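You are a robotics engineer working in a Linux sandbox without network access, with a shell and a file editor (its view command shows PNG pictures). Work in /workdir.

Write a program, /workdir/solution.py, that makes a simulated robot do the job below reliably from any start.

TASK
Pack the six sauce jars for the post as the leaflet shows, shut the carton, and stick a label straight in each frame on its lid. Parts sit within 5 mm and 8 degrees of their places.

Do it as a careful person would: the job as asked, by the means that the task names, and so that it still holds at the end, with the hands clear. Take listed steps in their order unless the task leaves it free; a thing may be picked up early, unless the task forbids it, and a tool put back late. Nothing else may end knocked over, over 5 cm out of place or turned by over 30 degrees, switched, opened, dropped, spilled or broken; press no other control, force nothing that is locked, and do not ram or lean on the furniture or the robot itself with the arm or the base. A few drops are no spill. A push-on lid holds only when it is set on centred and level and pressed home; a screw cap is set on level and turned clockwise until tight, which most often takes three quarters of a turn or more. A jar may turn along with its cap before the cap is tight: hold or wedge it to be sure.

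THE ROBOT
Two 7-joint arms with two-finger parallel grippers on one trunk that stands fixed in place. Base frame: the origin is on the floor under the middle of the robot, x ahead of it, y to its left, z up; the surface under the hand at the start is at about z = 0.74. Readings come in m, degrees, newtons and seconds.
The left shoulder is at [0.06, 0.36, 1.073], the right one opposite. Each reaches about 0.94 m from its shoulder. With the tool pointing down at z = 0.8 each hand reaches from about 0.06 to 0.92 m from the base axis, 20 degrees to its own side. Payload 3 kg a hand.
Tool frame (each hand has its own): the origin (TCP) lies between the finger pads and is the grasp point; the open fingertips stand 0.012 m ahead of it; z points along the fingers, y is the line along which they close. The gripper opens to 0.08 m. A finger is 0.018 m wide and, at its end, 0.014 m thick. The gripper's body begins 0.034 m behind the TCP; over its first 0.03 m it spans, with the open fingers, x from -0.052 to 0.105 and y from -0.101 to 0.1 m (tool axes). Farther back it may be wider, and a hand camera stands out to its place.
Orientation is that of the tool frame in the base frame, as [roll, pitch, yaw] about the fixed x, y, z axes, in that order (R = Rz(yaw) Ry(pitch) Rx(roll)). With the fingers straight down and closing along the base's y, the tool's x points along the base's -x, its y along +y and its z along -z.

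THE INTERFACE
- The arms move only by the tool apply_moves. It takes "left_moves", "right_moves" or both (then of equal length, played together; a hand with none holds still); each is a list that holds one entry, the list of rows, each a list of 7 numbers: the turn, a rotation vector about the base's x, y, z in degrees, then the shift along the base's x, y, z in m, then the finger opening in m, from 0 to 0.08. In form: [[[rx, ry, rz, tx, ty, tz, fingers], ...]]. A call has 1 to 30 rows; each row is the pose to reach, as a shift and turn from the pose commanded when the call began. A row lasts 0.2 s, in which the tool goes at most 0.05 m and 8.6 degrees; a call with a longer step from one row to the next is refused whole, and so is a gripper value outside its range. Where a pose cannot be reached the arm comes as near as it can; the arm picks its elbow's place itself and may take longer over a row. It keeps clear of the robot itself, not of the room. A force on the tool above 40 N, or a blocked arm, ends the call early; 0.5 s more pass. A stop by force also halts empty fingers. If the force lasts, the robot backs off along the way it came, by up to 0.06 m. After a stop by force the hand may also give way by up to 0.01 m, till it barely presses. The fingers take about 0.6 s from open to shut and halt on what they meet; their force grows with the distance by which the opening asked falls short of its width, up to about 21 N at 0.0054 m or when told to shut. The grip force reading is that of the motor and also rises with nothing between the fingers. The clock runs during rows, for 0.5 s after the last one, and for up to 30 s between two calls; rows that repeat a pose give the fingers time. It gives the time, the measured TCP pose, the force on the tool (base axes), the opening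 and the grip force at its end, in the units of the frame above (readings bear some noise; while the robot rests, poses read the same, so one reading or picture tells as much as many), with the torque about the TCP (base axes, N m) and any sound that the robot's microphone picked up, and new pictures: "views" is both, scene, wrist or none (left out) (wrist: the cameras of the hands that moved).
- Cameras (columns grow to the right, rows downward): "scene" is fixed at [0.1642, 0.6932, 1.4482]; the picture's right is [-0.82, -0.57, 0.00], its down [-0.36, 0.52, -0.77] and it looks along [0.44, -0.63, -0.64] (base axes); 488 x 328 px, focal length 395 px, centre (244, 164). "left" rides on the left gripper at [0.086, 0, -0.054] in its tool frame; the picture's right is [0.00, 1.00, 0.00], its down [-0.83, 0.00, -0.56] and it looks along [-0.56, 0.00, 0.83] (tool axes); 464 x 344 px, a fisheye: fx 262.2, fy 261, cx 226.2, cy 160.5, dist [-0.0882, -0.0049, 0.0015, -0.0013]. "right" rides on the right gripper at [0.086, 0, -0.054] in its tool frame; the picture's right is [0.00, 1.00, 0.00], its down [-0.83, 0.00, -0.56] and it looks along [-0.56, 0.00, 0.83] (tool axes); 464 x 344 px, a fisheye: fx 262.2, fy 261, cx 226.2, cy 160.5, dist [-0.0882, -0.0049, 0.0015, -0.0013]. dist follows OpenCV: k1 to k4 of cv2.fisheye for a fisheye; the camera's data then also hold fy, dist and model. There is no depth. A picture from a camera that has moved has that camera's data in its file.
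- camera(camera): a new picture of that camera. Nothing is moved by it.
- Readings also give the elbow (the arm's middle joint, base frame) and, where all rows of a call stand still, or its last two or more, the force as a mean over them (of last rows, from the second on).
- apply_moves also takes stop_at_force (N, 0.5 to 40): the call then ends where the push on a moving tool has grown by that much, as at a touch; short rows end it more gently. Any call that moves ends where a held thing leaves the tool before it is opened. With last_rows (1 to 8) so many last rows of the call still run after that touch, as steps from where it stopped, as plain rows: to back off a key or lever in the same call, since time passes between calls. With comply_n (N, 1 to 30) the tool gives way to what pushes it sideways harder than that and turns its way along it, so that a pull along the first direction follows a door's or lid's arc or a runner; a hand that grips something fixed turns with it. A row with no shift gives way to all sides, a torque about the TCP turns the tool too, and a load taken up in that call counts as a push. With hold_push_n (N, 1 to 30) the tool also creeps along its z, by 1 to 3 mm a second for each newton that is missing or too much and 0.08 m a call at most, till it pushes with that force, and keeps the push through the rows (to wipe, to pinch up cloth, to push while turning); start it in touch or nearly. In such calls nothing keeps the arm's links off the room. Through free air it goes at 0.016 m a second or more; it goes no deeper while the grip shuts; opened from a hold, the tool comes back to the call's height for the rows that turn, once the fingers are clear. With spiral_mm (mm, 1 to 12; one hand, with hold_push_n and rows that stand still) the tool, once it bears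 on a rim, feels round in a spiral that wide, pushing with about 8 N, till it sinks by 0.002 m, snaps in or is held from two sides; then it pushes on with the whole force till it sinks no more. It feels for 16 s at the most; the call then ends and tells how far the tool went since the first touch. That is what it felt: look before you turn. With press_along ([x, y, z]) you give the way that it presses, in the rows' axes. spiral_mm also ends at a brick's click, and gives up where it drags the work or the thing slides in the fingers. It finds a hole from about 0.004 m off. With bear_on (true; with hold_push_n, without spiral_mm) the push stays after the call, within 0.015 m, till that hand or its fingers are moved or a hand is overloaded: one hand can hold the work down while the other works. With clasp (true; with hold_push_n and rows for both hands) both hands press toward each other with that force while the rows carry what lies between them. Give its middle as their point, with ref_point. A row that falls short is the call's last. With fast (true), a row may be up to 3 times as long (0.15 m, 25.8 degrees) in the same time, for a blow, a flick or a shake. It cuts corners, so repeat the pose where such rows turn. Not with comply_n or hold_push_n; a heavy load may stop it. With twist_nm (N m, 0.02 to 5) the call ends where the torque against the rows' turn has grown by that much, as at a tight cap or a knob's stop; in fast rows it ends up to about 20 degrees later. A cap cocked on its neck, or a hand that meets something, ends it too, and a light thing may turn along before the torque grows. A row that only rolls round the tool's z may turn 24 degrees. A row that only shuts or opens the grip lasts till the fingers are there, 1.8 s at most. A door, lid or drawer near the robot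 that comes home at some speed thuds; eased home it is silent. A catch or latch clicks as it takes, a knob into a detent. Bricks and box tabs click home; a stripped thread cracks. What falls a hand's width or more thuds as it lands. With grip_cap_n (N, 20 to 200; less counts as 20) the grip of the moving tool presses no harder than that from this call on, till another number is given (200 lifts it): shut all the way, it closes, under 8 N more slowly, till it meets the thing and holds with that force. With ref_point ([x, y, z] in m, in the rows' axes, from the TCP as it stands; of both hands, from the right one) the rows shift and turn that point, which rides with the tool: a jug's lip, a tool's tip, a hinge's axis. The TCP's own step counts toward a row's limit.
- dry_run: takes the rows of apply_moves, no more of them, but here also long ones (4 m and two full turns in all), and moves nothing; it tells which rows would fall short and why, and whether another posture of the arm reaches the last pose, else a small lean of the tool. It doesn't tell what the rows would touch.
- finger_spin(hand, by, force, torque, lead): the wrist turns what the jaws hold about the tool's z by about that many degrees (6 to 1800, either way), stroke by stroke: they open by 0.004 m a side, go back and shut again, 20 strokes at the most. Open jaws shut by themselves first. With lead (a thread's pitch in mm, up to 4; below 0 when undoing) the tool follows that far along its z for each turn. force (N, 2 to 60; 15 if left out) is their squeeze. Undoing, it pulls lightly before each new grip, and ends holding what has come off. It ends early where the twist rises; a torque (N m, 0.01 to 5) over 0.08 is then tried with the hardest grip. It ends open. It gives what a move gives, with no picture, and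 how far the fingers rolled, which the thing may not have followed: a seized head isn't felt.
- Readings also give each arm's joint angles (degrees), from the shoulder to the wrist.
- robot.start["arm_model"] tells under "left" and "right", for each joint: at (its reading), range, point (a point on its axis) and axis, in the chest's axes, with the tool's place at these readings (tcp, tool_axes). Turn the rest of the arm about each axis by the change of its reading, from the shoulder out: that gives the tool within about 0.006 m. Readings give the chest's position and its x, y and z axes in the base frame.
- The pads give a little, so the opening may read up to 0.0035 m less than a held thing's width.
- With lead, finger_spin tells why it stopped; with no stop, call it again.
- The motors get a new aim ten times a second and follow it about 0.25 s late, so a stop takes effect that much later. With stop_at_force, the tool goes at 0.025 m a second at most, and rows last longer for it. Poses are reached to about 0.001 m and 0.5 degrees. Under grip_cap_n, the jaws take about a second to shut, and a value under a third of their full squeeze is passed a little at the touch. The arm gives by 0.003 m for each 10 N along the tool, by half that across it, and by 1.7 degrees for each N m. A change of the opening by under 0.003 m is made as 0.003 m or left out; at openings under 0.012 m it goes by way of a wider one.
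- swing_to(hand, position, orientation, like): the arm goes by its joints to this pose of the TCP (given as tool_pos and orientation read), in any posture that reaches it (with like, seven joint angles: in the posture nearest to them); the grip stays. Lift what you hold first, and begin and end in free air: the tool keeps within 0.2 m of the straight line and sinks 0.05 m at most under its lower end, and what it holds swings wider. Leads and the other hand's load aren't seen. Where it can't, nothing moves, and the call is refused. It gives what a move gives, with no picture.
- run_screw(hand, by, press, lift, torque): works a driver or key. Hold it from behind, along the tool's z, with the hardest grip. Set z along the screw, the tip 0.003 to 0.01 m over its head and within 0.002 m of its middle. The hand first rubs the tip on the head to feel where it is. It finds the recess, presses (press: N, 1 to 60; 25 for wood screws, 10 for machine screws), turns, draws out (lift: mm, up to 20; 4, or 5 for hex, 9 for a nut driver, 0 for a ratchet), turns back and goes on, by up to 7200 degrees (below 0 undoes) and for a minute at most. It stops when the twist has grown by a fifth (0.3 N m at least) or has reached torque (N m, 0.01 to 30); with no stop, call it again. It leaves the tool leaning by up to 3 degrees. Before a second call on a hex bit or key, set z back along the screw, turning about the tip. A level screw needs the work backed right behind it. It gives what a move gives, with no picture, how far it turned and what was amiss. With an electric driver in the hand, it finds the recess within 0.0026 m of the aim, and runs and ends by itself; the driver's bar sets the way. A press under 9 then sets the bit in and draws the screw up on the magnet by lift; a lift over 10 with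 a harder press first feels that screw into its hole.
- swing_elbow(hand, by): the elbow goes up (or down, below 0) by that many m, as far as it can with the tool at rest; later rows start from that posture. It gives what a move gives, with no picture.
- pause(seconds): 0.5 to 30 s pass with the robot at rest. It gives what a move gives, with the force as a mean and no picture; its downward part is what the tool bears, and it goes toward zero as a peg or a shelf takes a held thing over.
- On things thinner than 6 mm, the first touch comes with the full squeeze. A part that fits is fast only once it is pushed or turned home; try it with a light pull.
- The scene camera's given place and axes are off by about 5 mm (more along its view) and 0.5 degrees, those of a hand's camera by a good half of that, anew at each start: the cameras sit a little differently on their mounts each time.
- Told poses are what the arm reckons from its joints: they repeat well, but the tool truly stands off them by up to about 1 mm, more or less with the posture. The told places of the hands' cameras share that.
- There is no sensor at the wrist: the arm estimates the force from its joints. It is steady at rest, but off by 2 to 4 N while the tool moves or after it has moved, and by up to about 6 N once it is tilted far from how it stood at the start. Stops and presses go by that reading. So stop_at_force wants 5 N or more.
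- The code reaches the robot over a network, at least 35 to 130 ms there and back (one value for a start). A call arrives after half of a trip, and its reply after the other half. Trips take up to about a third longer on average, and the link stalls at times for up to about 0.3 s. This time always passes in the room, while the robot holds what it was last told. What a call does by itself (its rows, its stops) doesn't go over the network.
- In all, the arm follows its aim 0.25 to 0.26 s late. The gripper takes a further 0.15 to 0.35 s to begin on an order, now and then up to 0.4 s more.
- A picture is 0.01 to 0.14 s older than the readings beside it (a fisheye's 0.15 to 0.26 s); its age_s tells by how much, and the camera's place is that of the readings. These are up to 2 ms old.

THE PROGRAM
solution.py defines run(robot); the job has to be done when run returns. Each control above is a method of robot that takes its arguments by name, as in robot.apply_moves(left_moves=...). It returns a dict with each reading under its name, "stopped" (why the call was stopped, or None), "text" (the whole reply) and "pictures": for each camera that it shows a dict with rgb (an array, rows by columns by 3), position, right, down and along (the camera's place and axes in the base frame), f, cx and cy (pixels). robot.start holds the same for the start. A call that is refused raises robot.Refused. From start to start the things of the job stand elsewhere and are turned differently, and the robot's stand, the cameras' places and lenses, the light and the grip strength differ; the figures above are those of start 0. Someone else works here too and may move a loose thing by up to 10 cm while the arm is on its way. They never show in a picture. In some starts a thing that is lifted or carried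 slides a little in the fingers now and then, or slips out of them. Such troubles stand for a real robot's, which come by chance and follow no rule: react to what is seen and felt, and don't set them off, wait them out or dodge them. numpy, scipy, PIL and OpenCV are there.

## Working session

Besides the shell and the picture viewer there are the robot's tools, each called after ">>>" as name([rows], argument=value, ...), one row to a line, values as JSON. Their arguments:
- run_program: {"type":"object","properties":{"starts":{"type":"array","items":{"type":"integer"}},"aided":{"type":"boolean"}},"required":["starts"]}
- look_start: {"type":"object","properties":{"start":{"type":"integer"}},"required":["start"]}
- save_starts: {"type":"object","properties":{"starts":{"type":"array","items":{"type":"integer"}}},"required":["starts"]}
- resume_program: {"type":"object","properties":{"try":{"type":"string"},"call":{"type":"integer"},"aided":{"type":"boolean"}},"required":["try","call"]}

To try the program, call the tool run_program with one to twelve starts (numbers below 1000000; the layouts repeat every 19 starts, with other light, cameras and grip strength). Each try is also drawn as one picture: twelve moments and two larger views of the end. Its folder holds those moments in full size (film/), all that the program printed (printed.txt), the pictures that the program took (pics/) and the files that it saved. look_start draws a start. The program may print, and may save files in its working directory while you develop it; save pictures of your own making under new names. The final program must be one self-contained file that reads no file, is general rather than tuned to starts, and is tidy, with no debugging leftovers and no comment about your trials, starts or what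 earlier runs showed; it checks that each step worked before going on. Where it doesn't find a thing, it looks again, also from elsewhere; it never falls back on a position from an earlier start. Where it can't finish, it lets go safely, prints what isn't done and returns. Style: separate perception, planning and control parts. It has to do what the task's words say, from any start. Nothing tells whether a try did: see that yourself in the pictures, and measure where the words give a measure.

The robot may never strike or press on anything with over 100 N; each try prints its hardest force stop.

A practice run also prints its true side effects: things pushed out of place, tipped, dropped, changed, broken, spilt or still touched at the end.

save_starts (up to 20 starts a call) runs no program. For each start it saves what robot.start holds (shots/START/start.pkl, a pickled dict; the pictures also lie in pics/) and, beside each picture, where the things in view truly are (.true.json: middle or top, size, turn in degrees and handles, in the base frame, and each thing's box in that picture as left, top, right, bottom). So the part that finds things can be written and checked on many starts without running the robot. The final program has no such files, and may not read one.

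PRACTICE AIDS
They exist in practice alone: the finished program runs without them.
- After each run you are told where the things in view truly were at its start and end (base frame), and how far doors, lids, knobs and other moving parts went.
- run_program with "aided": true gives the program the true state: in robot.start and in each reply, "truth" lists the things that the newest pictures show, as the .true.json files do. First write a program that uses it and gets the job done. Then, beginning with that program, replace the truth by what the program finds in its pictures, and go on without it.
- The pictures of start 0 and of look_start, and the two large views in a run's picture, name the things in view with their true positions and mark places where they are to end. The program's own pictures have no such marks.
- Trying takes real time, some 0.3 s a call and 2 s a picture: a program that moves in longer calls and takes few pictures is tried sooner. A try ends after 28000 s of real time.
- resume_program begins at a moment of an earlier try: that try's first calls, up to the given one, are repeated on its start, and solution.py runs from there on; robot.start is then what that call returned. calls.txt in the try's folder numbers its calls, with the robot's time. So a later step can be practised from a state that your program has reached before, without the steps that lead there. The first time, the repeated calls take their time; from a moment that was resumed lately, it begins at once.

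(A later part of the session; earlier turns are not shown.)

View /workdir/tmp/s0_scene.png

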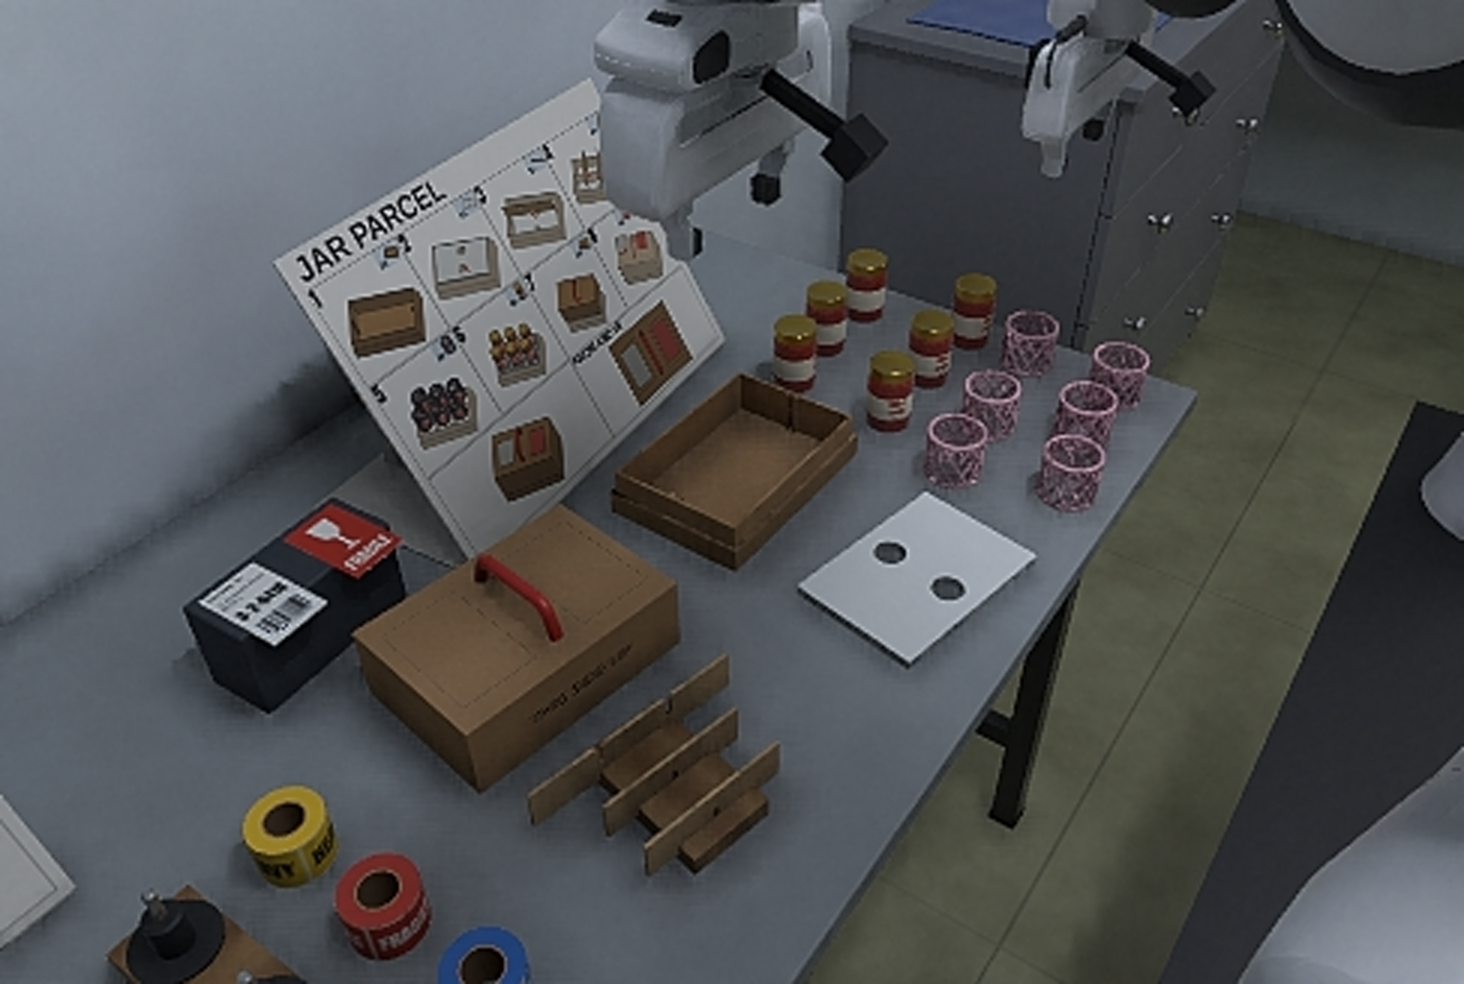

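View /workdir/tmp/s0_left.png

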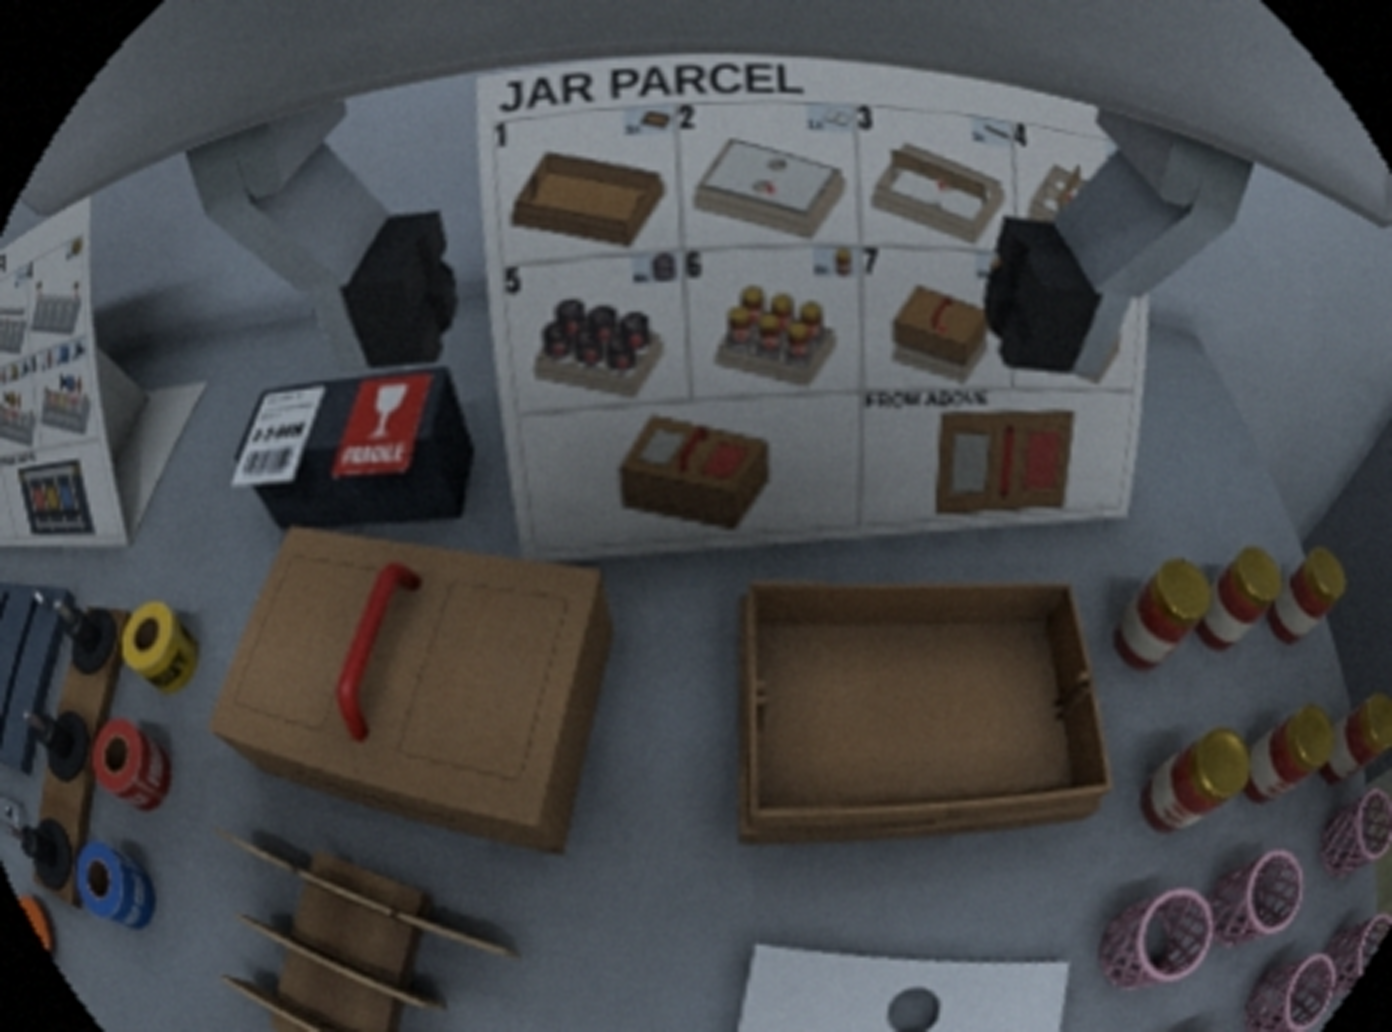

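View /workdir/tmp/s0_right.png

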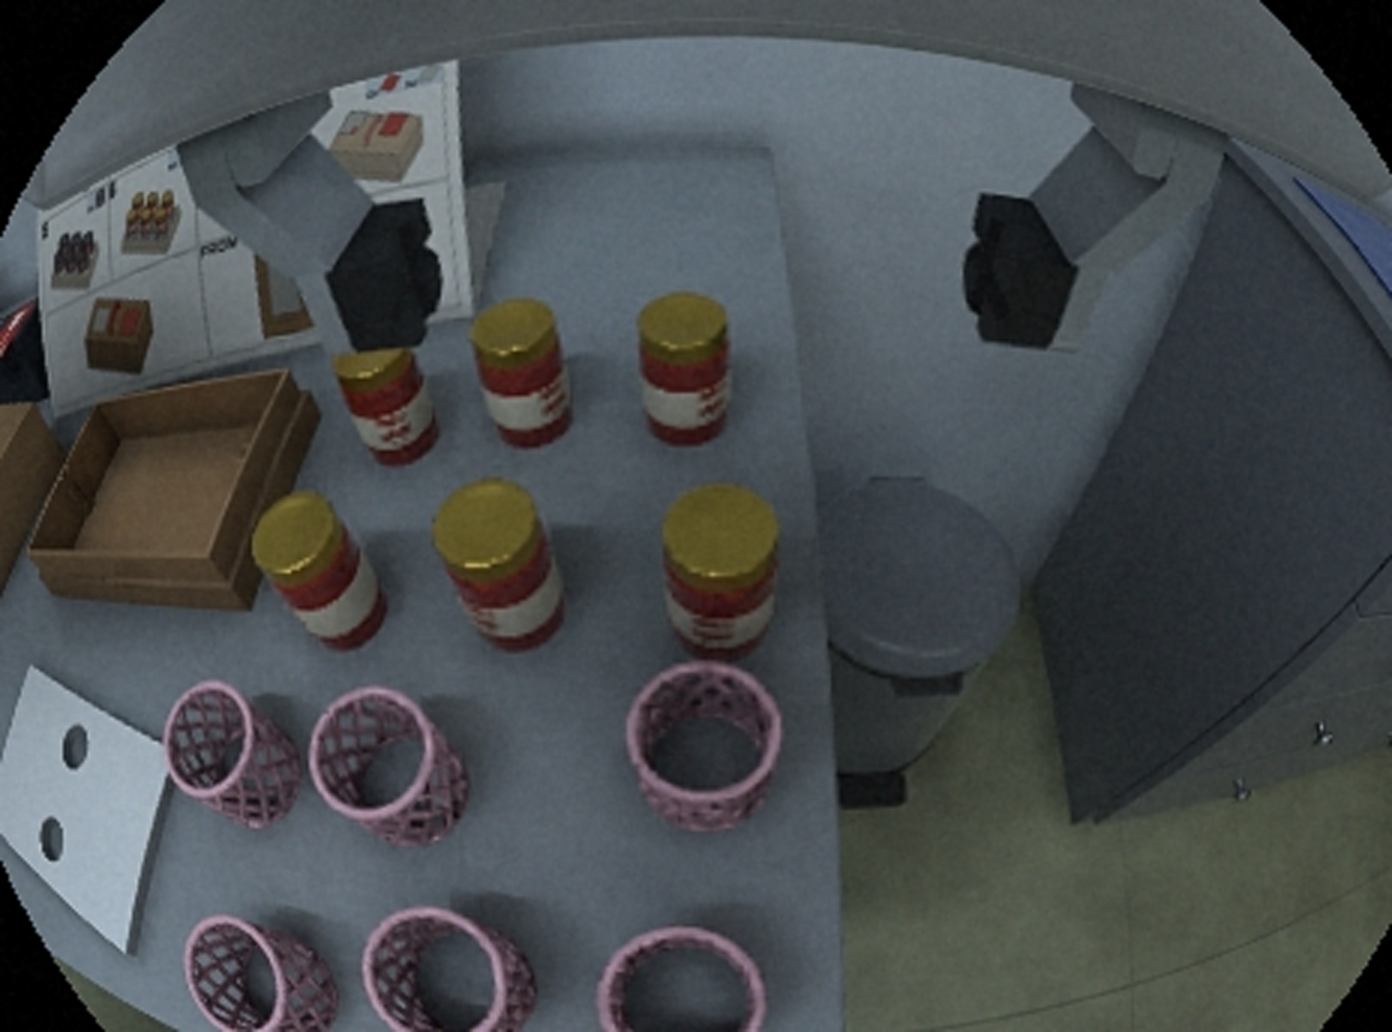

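```bash
cd /workdir; python3 -c "
import cv2, numpy as np
ims=[cv2.imread(f'shots/{i}/pics/000_scene.png') for i in range(19)]
for i,im in enumerate(ims): cv2.putText(im,str(i),(5,20),0,0.7,(0,255,255),2)
ims.append(np.zeros_like(ims[0]))
for k in range(2):
    sub=ims[k*9+1:k*9+10]
    cv2.imwrite(f'tmp/mont{k}.png',np.vstack([np.hstack(sub[r*3:r*3+3]) for r in range(3)]))
"
python3 -c "
import json,pickle
for i in range(19):
    s=pickle.load(open(f'shots/{i}/start.pkl','rb'))
    print(i,s['left_tool_pos'],s['right_tool_pos'],s['pictures']['scene']['position'],s['chest position'])
    T={}
    for c in ['scene','left','right']:
        for t in json.load(open(f'shots/{i}/pics/000_{c}.true.json'))['things']:
            T[(t['name'],tuple(t['centre']))]=t
    for k in sorted(T):
        t=T[k]
        if t['name'] not in('net sleeve','sauce jar'): print('   ',t['name'],t['centre'],t['size'],t['yaw'])
    for n in ('net sleeve','sauce jar'):
        print('   ',n,[k[1][:2] for k in sorted(T) if k[0]==n],{tuple(T[k]['size']) for k in T if k[0]==n})
"
```

```text
0 [0.5806, 0.1134, 1.0845] [0.5071, -0.3388, 0.9861] [0.1642 0.6932 1.4482] [-0.0002, 0.0001, 1.0731]
    foam pad [0.455, 0.018, 0.745] [0.172, 0.12, 0.01] -100.0
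    jar carton [0.654, -0.001, 0.763] [0.2, 0.138, 0.046] -90.0
    long divider [0.535, 0.299, 0.764] [0.184, 0.003, 0.034] -101.0
    short divider [0.452, 0.315, 0.764] [0.122, 0.003, 0.034] -101.0
    short divider [0.493, 0.307, 0.764] [0.122, 0.003, 0.034] -101.0
    net sleeve [(0.396, -0.159), (0.418, -0.33), (0.418, -0.246), (0.497, -0.129), (0.501, -0.212), (0.516, -0.337)] {(0.053, 0.053, 0.048)}
    sauce jar [(0.586, -0.343), (0.586, -0.164), (0.59, -0.252), (0.698, -0.167), (0.708, -0.243)] {(0.044, 0.044, 0.07)}
1 [0.6262, 0.219, 1.0569] [0.5648, -0.2894, 1.0603] [0.3866 0.2287 1.8199] [-0.0001, 0.0001, 1.0731]
    foam pad [0.472, -0.018, 0.745] [0.172, 0.12, 0.01] 100.0
    jar carton [0.665, -0.011, 0.763] [0.2, 0.138, 0.046] -1.0
    long divider [0.555, 0.204, 0.764] [0.184, 0.003, 0.034] -87.0
    short divider [0.471, 0.2, 0.764] [0.122, 0.003, 0.034] -87.0
    short divider [0.513, 0.202, 0.764] [0.122, 0.003, 0.034] -87.0
    net sleeve [(0.446, -0.24), (0.464, -0.327), (0.477, -0.163), (0.548, -0.339), (0.568, -0.251), (0.737, -0.135)] {(0.053, 0.053, 0.048)}
    sauce jar [(0.648, -0.286), (0.651, -0.212), (0.656, -0.366), (0.752, -0.244), (0.867, -0.311)] {(0.044, 0.044, 0.07)}
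2 [0.6207, 0.2368, 0.9954] [0.5406, -0.219, 1.0632] [0.4214 0.2879 1.8155] [0.0, -0.0, 1.0731]
    foam pad [0.516, 0.138, 0.745] [0.172, 0.12, 0.01] 19.0
    jar carton [0.713, 0.096, 0.763] [0.2, 0.138, 0.046] -95.0
    long divider [0.537, 0.365, 0.764] [0.184, 0.003, 0.034] -88.0
    short divider [0.453, 0.362, 0.764] [0.122, 0.003, 0.034] -88.0
    short divider [0.495, 0.363, 0.764] [0.122, 0.003, 0.034] -88.0
    net sleeve [(0.421, -0.134), (0.447, -0.027), (0.512, -0.156), (0.527, -0.24), (0.545, -0.069), (0.823, -0.221)] {(0.053, 0.053, 0.048)}
    sauce jar [(0.611, -0.155), (0.615, -0.234), (0.646, -0.06), (0.689, -0.165), (0.76, -0.052)] {(0.044, 0.044, 0.07)}
3 [0.4862, 0.2264, 1.081] [0.6307, -0.2325, 0.9878] [0.2276 0.2389 1.7774] [0.0001, -0.0, 1.0728]
    foam pad [0.448, 0.055, 0.745] [0.172, 0.12, 0.01] -98.0
    jar carton [0.658, 0.06, 0.763] [0.2, 0.138, 0.046] -94.0
    long divider [0.492, 0.264, 0.764] [0.184, 0.003, 0.034] -127.0
    short divider [0.425, 0.315, 0.764] [0.122, 0.003, 0.034] -127.0
    short divider [0.459, 0.29, 0.764] [0.122, 0.003, 0.034] -127.0
    net sleeve [(0.391, -0.182), (0.399, -0.101), (0.413, -0.273), (0.495, -0.181), (0.498, -0.092), (0.547, -0.305)] {(0.053, 0.053, 0.048)}
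    sauce jar [(0.578, -0.184), (0.585, -0.103), (0.713, -0.109), (0.73, -0.206), (0.735, -0.276)] {(0.044, 0.044, 0.07)}
4 [0.6129, 0.1447, 0.9845] [0.4697, -0.2344, 1.0349] [0.1848 0.1901 1.764 ] [0.0, -0.0, 1.0729]
    foam pad [0.408, 0.02, 0.745] [0.172, 0.12, 0.01] 119.0
    jar carton [0.608, 0.007, 0.763] [0.2, 0.138, 0.046] -90.0
    long divider [0.435, 0.236, 0.764] [0.184, 0.003, 0.034] -124.0
    short divider [0.365, 0.284, 0.764] [0.122, 0.003, 0.034] -124.0
    short divider [0.4, 0.26, 0.764] [0.122, 0.003, 0.034] -124.0
    net sleeve [(0.339, -0.24), (0.358, -0.328), (0.367, -0.157), (0.433, -0.245), (0.443, -0.319), (0.452, -0.144)] {(0.053, 0.053, 0.048)}
    sauce jar [(0.542, -0.195), (0.592, -0.333), (0.601, 0.173), (0.677, -0.165), (0.679, -0.234)] {(0.044, 0.044, 0.07)}
5 [0.6074, 0.2378, 0.9859] [0.6063, -0.2424, 1.0583] [ 0.1864 -0.018   1.8439] [0.0001, -0.0001, 1.0731]
    foam pad [0.403, 0.077, 0.745] [0.172, 0.12, 0.01] -95.0
    jar carton [0.56, 0.106, 0.763] [0.2, 0.138, 0.046] -89.0
    long divider [0.385, 0.38, 0.764] [0.184, 0.003, 0.034] -90.0
    short divider [0.301, 0.38, 0.764] [0.122, 0.003, 0.034] -90.0
    short divider [0.343, 0.38, 0.764] [0.122, 0.003, 0.034] -90.0
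    net sleeve [(0.259, -0.228), (0.29, -0.066), (0.315, -0.142), (0.405, -0.124), (0.407, -0.224), (0.672, -0.235)] {(0.053, 0.053, 0.048)}
    sauce jar [(0.486, -0.266), (0.496, -0.188), (0.538, -0.063), (0.59, -0.17), (0.618, -0.051)] {(0.044, 0.044, 0.07)}
6 [0.616, 0.0329, 1.0282] [0.5186, -0.4647, 1.0437] [ 0.1846 -0.2469  1.781 ] [0.0001, 0.0001, 1.073]
    foam pad [0.381, -0.056, 0.745] [0.172, 0.12, 0.01] -93.0
    jar carton [0.615, -0.028, 0.763] [0.2, 0.138, 0.046] -111.0
    long divider [0.454, 0.157, 0.764] [0.184, 0.003, 0.034] -82.0
    short divider [0.371, 0.146, 0.764] [0.122, 0.003, 0.034] -82.0
    short divider [0.413, 0.152, 0.764] [0.122, 0.003, 0.034] -82.0
    net sleeve [(0.351, -0.228), (0.363, -0.351), (0.452, -0.296), (0.455, -0.38), (0.465, -0.202), (0.575, -0.202)] {(0.053, 0.053, 0.048)}
    sauce jar [(0.532, -0.291), (0.553, -0.394), (0.673, -0.27), (0.68, -0.2), (0.751, -0.383)] {(0.044, 0.044, 0.07)}
7 [0.4701, 0.313, 1.0778] [0.5827, -0.1545, 1.0192] [0.1146 0.0426 1.8232] [0.0, -0.0, 1.0729]
    foam pad [0.314, 0.192, 0.745] [0.172, 0.12, 0.01] -92.0
    jar carton [0.564, 0.152, 0.763] [0.2, 0.138, 0.046] -84.0
    long divider [0.411, 0.351, 0.764] [0.184, 0.003, 0.034] -97.0
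    short divider [0.328, 0.362, 0.764] [0.122, 0.003, 0.034] -97.0
    short divider [0.369, 0.357, 0.764] [0.122, 0.003, 0.034] -97.0
    net sleeve [(0.31, -0.232), (0.314, 0.042), (0.323, -0.081), (0.398, -0.188), (0.412, -0.095), (0.422, 0.022)] {(0.053, 0.053, 0.048)}
    sauce jar [(0.475, -0.206), (0.506, -0.004), (0.522, -0.127), (0.586, -0.013), (0.604, -0.114)] {(0.044, 0.044, 0.07)}
8 [0.5475, 0.2336, 1.0569] [0.5326, -0.196, 1.053] [0.2983 0.181  1.8175] [-0.0001, 0.0, 1.073]
    foam pad [0.565, 0.115, 0.745] [0.172, 0.12, 0.01] -94.0
    jar carton [0.735, 0.11, 0.763] [0.2, 0.138, 0.046] -91.0
    long divider [0.547, 0.371, 0.764] [0.184, 0.003, 0.034] -70.0
    short divider [0.468, 0.341, 0.764] [0.122, 0.003, 0.034] -70.0
    short divider [0.508, 0.356, 0.764] [0.122, 0.003, 0.034] -70.0
    net sleeve [(0.43, -0.043), (0.462, -0.188), (0.52, -0.043), (0.543, -0.24), (0.551, -0.14), (0.625, -0.05)] {(0.053, 0.053, 0.048)}
    sauce jar [(0.638, -0.213), (0.682, -0.136), (0.718, -0.048), (0.802, -0.101), (0.923, -0.201)] {(0.044, 0.044, 0.07)}
9 [0.4317, 0.3006, 0.9938] [0.5387, -0.1918, 1.0208] [0.1787 0.2993 1.7691] [0.0, -0.0002, 1.0729]
    foam pad [0.416, 0.18, 0.745] [0.172, 0.12, 0.01] -103.0
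    jar carton [0.615, 0.16, 0.763] [0.2, 0.138, 0.046] -89.0
    long divider [0.459, 0.421, 0.764] [0.184, 0.003, 0.034] -68.0
    short divider [0.381, 0.39, 0.764] [0.122, 0.003, 0.034] -68.0
    short divider [0.42, 0.405, 0.764] [0.122, 0.003, 0.034] -68.0
    net sleeve [(0.342, -0.101), (0.36, 0.014), (0.373, -0.183), (0.43, -0.075), (0.445, 0.021), (0.449, -0.188)] {(0.053, 0.053, 0.048)}
    sauce jar [(0.542, -0.104), (0.545, -0.194), (0.566, -0.003), (0.642, -0.082), (0.651, -0.011)] {(0.044, 0.044, 0.07)}
10 [0.5113, 0.2164, 0.9995] [0.4873, -0.2772, 1.0638] [0.3317 0.1367 1.8111] [-0.0001, 0.0001, 1.073]
    foam pad [0.416, 0.097, 0.745] [0.172, 0.12, 0.01] -106.0
    jar carton [0.607, 0.062, 0.763] [0.2, 0.138, 0.046] -91.0
    long divider [0.476, 0.314, 0.764] [0.184, 0.003, 0.034] -81.0
    short divider [0.393, 0.301, 0.764] [0.122, 0.003, 0.034] -81.0
    short divider [0.434, 0.307, 0.764] [0.122, 0.003, 0.034] -81.0
    net sleeve [(0.35, -0.185), (0.357, -0.066), (0.364, -0.272), (0.441, -0.064), (0.442, -0.257), (0.442, -0.169)] {(0.053, 0.053, 0.048)}
    sauce jar [(0.523, -0.311), (0.529, -0.249), (0.536, -0.104), (0.618, -0.166), (0.69, -0.256)] {(0.044, 0.044, 0.07)}
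11 [0.6484, 0.1206, 0.9826] [0.4694, -0.2835, 1.0756] [ 0.1968 -1.0247  1.6361] [-0.0001, -0.0, 1.073]
    foam pad [0.497, -0.06, 0.745] [0.172, 0.12, 0.01] 93.0
    jar carton [0.677, -0.034, 0.763] [0.2, 0.138, 0.046] -96.0
    long divider [0.553, 0.176, 0.764] [0.184, 0.003, 0.034] -77.0
    short divider [0.471, 0.158, 0.764] [0.122, 0.003, 0.034] -77.0
    short divider [0.512, 0.167, 0.764] [0.122, 0.003, 0.034] -77.0
    net sleeve [(0.453, -0.283), (0.462, -0.2), (0.494, -0.38), (0.548, -0.208), (0.552, -0.296), (0.584, -0.38)] {(0.053, 0.053, 0.048)}
    sauce jar [(0.648, -0.293), (0.649, -0.205), (0.662, -0.371), (0.746, -0.282), (0.746, -0.196)] {(0.044, 0.044, 0.07)}
12 [0.6523, 0.1354, 1.0675] [0.5072, -0.2953, 0.9864] [0.0258 0.9461 1.5275] [-0.0001, -0.0, 1.0731]
    foam pad [0.472, 0.028, 0.745] [0.172, 0.12, 0.01] -78.0
    jar carton [0.645, -0.059, 0.763] [0.2, 0.138, 0.046] -89.0
    long divider [0.522, 0.247, 0.764] [0.184, 0.003, 0.034] -89.0
    short divider [0.438, 0.245, 0.764] [0.122, 0.003, 0.034] -89.0
    short divider [0.48, 0.246, 0.764] [0.122, 0.003, 0.034] -89.0
    net sleeve [(0.386, -0.167), (0.407, -0.25), (0.43, -0.348), (0.5, -0.373), (0.503, -0.207), (0.543, -0.296)] {(0.053, 0.053, 0.048)}
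    sauce jar [(0.581, -0.389), (0.598, -0.215), (0.634, -0.318), (0.683, -0.207), (0.715, -0.285)] {(0.044, 0.044, 0.07)}
13 [0.5359, 0.1802, 1.06] [0.4915, -0.2301, 1.0593] [0.1495 0.0879 1.7681] [0.0, -0.0, 1.073]
    foam pad [0.428, 0.075, 0.745] [0.172, 0.12, 0.01] -100.0
    jar carton [0.626, 0.053, 0.763] [0.2, 0.138, 0.046] -95.0
    long divider [0.44, 0.285, 0.764] [0.184, 0.003, 0.034] -100.0
    short divider [0.357, 0.299, 0.764] [0.122, 0.003, 0.034] -100.0
    short divider [0.399, 0.292, 0.764] [0.122, 0.003, 0.034] -100.0
    net sleeve [(0.36, -0.169), (0.368, -0.28), (0.375, -0.087), (0.454, -0.197), (0.465, -0.11), (0.713, -0.292)] {(0.053, 0.053, 0.048)}
    sauce jar [(0.547, -0.196), (0.548, -0.115), (0.585, -0.269), (0.661, -0.098), (0.695, -0.218)] {(0.044, 0.044, 0.07)}
14 [0.4065, 0.0571, 1.0895] [0.6037, -0.3431, 1.031] [0.0824 0.7067 1.4377] [0.0, -0.0, 1.0731]
    foam pad [0.35, 0.026, 0.745] [0.172, 0.12, 0.01] -90.0
    jar carton [0.545, 0.011, 0.763] [0.2, 0.138, 0.046] -95.0
    long divider [0.402, 0.253, 0.764] [0.184, 0.003, 0.034] -84.0
    short divider [0.318, 0.244, 0.764] [0.122, 0.003, 0.034] -84.0
    short divider [0.36, 0.248, 0.764] [0.122, 0.003, 0.034] -84.0
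    net sleeve [(0.289, -0.223), (0.306, -0.127), (0.308, -0.322), (0.395, -0.245), (0.398, -0.165), (0.414, -0.338)] {(0.053, 0.053, 0.048)}
    sauce jar [(0.485, -0.15), (0.527, -0.351), (0.586, -0.162), (0.602, -0.35), (0.615, -0.26)] {(0.044, 0.044, 0.07)}
15 [0.499, 0.2124, 1.0108] [0.6437, -0.2429, 1.0579] [0.2075 0.207  1.7956] [-0.0, 0.0003, 1.0729]
    foam pad [0.423, 0.09, 0.745] [0.172, 0.12, 0.01] -96.0
    jar carton [0.653, 0.1, 0.763] [0.2, 0.138, 0.046] -91.0
    long divider [0.503, 0.292, 0.764] [0.184, 0.003, 0.034] -83.0
    short divider [0.42, 0.282, 0.764] [0.122, 0.003, 0.034] -83.0
    short divider [0.462, 0.287, 0.764] [0.122, 0.003, 0.034] -83.0
    net sleeve [(0.408, -0.074), (0.418, -0.23), (0.497, -0.055), (0.502, -0.23), (0.506, -0.151), (0.582, -0.055)] {(0.053, 0.053, 0.048)}
    sauce jar [(0.596, -0.169), (0.653, -0.05), (0.668, -0.171), (0.721, -0.073), (0.819, -0.231)] {(0.044, 0.044, 0.07)}
16 [0.5171, 0.1975, 1.0056] [0.509, -0.1927, 1.0907] [0.2511 0.3485 1.7998] [0.0, -0.0, 1.0731]
    foam pad [0.425, 0.131, 0.745] [0.172, 0.12, 0.01] 113.0
    jar carton [0.615, 0.096, 0.763] [0.2, 0.138, 0.046] -95.0
    long divider [0.471, 0.352, 0.764] [0.184, 0.003, 0.034] -73.0
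    short divider [0.391, 0.326, 0.764] [0.122, 0.003, 0.034] -73.0
    short divider [0.431, 0.339, 0.764] [0.122, 0.003, 0.034] -73.0
    net sleeve [(0.349, -0.031), (0.366, -0.145), (0.37, -0.235), (0.426, -0.06), (0.455, -0.243), (0.466, -0.151)] {(0.053, 0.053, 0.048)}
    sauce jar [(0.543, -0.082), (0.552, -0.161), (0.587, -0.238), (0.649, -0.155), (0.657, -0.065)] {(0.044, 0.044, 0.07)}
17 [0.4046, 0.0691, 1.0831] [0.438, -0.3059, 1.0097] [0.2979 0.0398 1.8723] [-0.0, 0.0001, 1.0729]
    foam pad [0.408, 0.027, 0.745] [0.172, 0.12, 0.01] 69.0
    jar carton [0.612, 0.005, 0.763] [0.2, 0.138, 0.046] -82.0
    long divider [0.467, 0.289, 0.764] [0.184, 0.003, 0.034] -100.0
    short divider [0.384, 0.304, 0.764] [0.122, 0.003, 0.034] -100.0
    short divider [0.425, 0.297, 0.764] [0.122, 0.003, 0.034] -100.0
    net sleeve [(0.347, -0.162), (0.368, -0.33), (0.368, -0.246), (0.451, -0.326), (0.456, -0.231), (0.459, -0.132)] {(0.053, 0.053, 0.048)}
    sauce jar [(0.538, -0.251), (0.556, -0.162), (0.567, -0.326), (0.637, -0.202), (0.773, -0.327)] {(0.044, 0.044, 0.07)}
18 [0.6206, 0.2632, 1.05] [0.5365, -0.2732, 0.9995] [0.416  0.0204 1.8406] [-0.0001, -0.0001, 1.0731]
    foam pad [0.545, 0.051, 0.745] [0.172, 0.12, 0.01] -89.0
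    jar carton [0.709, 0.059, 0.763] [0.2, 0.138, 0.046] -86.0
    long divider [0.544, 0.254, 0.764] [0.184, 0.003, 0.034] -67.0
    short divider [0.466, 0.221, 0.764] [0.122, 0.003, 0.034] -67.0
    short divider [0.505, 0.238, 0.764] [0.122, 0.003, 0.034] -67.0
    net sleeve [(0.422, -0.051), (0.438, -0.268), (0.461, -0.17), (0.541, -0.288), (0.545, -0.109), (0.587, -0.193)] {(0.053, 0.053, 0.048)}
    sauce jar [(0.635, -0.114), (0.707, -0.266), (0.71, -0.193), (0.725, -0.104), (0.803, -0.253)] {(0.044, 0.044, 0.07)}
```

View /workdir/tmp/mont0.png

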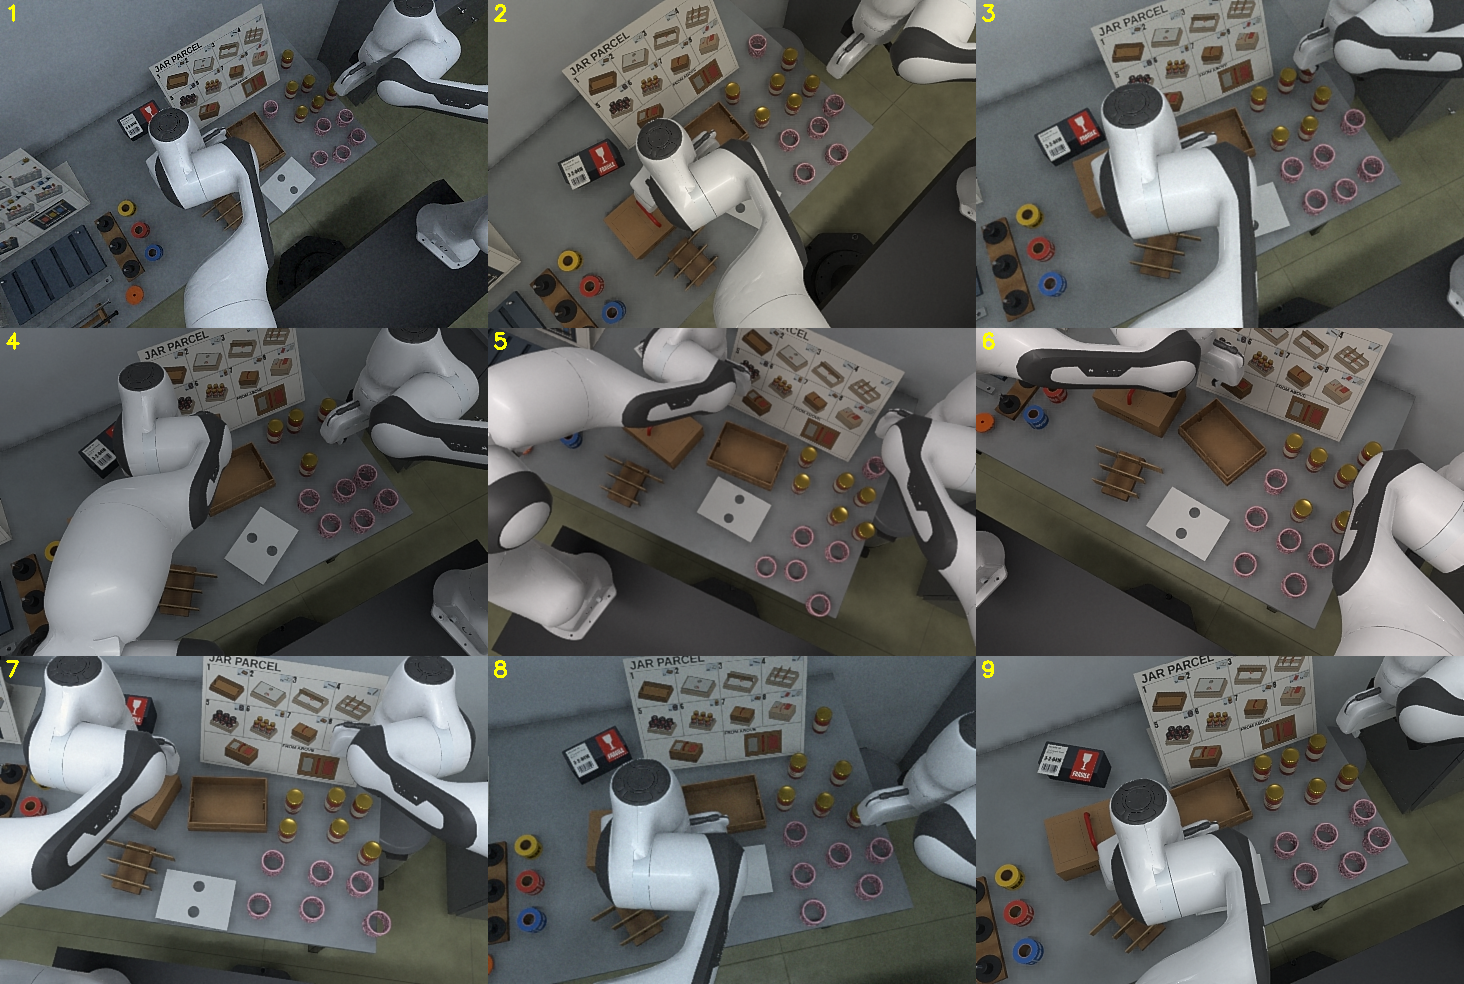

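View /workdir/tmp/mont1.png

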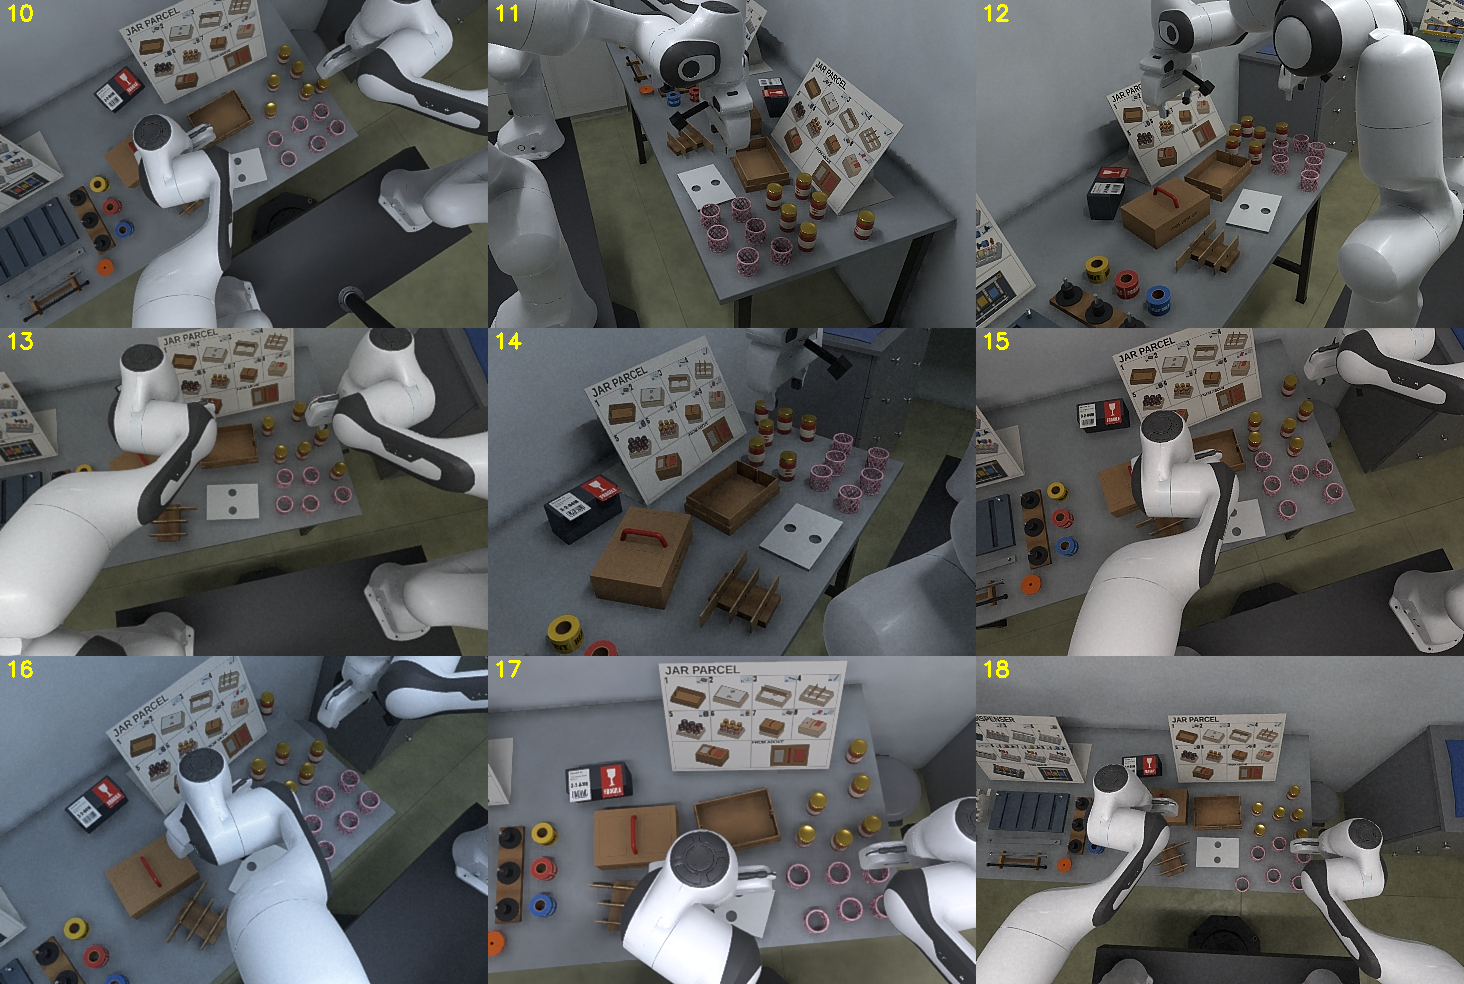

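```bash
cd /workdir; python3 -c "
import cv2, numpy as np
ims=[cv2.imread(f'shots/{i}/pics/000_left.png')[::-1,::-1].copy() for i in range(19)]
for i,im in enumerate(ims): cv2.putText(im,str(i),(5,20),0,0.7,(0,255,255),2)
for k in range(2):
    sub=ims[k*9+1:k*9+10]
    cv2.imwrite(f'tmp/mont{k}.png',np.vstack([np.hstack(sub[r*3:r*3+3]) for r in range(3)]))
"
```

```text
(no output)
```

View /workdir/tmp/mont0.png

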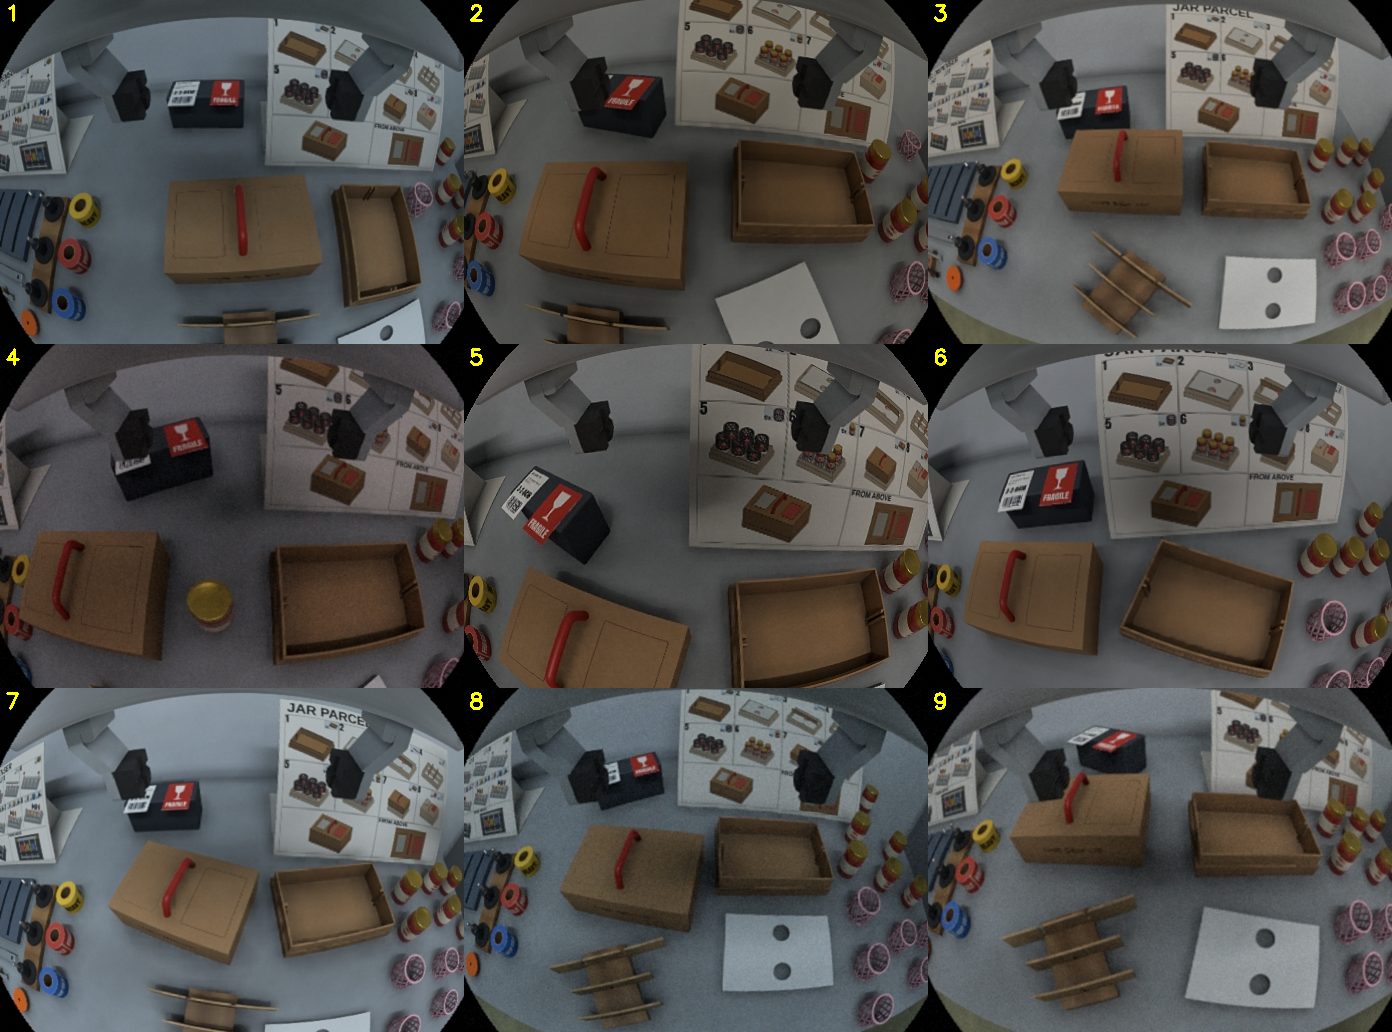

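View /workdir/tmp/mont1.png

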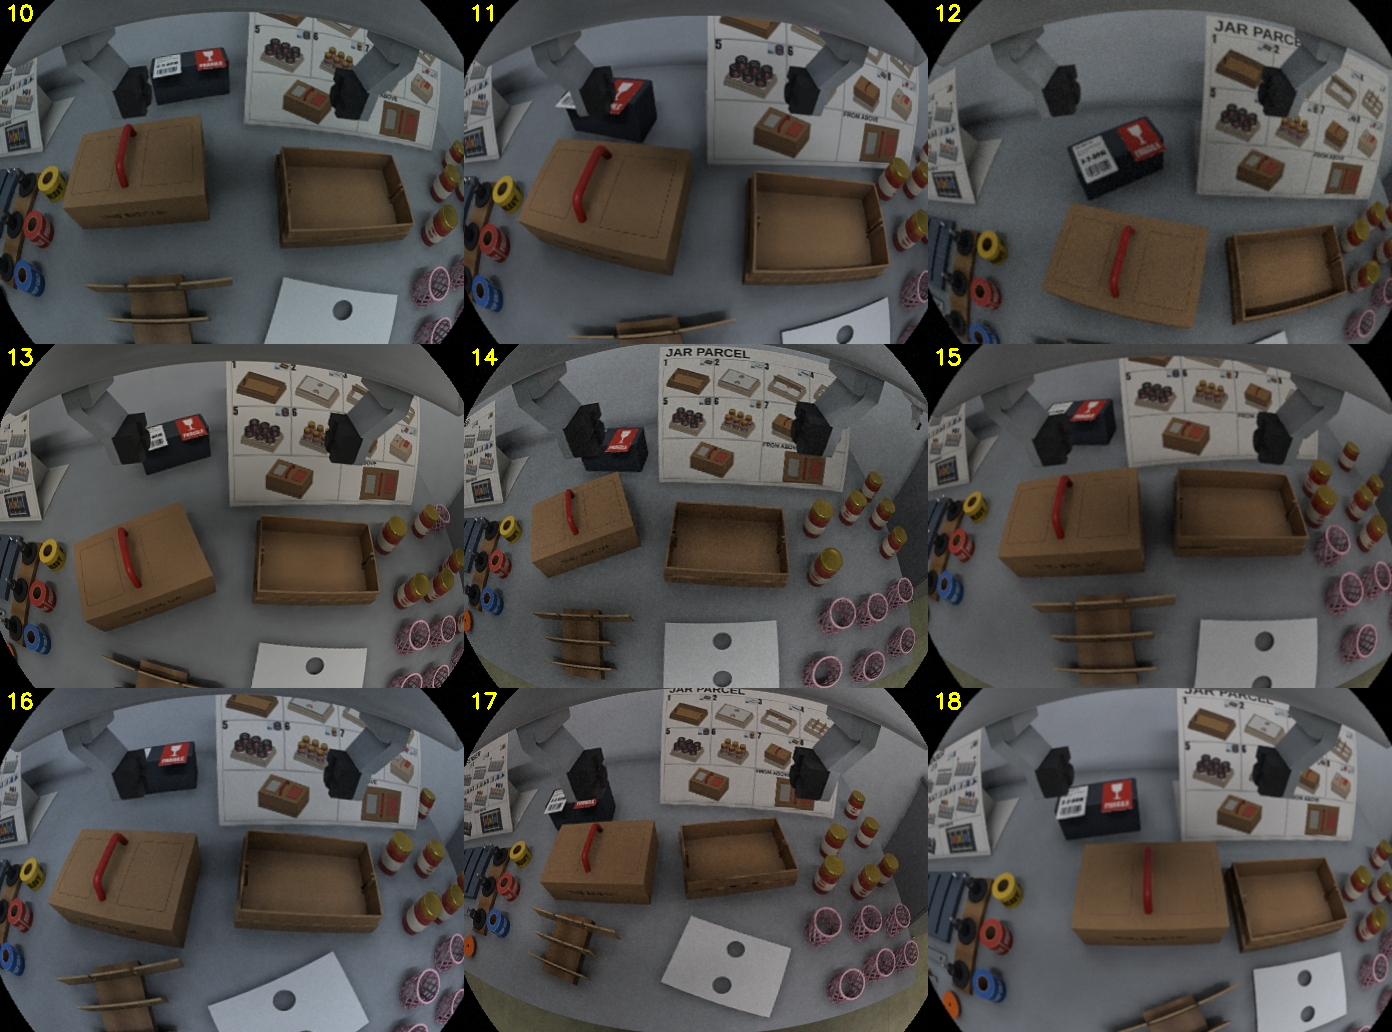

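>>> look_start(start=4)

```text
t: 0.0
left_tool_pos: [0.6129, 0.1447, 0.9845]
left_orientation: [180.0, 0.0, 180.0]
left_wrist_force: [0.0, 0.0, 0.0]
left_wrist_torque: [0.0, 0.0, 0.0]
left_opening: 0.0801
left_gripper_force: 0.1
left_joint angles: [16.5, 13.1, 5.0, 114.8, -1.5, 52.2, 22.3]
left_elbow: [0.203, 0.3099, 1.362]
right_tool_pos: [0.4697, -0.2344, 1.0349]
right_orientation: [-179.9, -0.1, -179.7]
right_wrist_force: [0.0, 0.0, 0.0]
right_wrist_torque: [0.0, 0.0, 0.0]
right_opening: 0.0801
right_gripper_force: 0.1
right_joint angles: [8.3, -18.2, 8.5, 143.7, 3.2, 54.5, 14.3]
right_elbow: [0.037, -0.351, 1.399]
chest position: [0.0, -0.0, 1.0729]
chest axes: [[1.0, 0.0, 0.0], [0.0, 1.0, 0.0], [0.0, 0.0, 1.0]]
pictures: runs/002_start4/pics/000_scene.png, runs/002_start4/pics/000_right.png, runs/002_start4/pics/000_left.png
```

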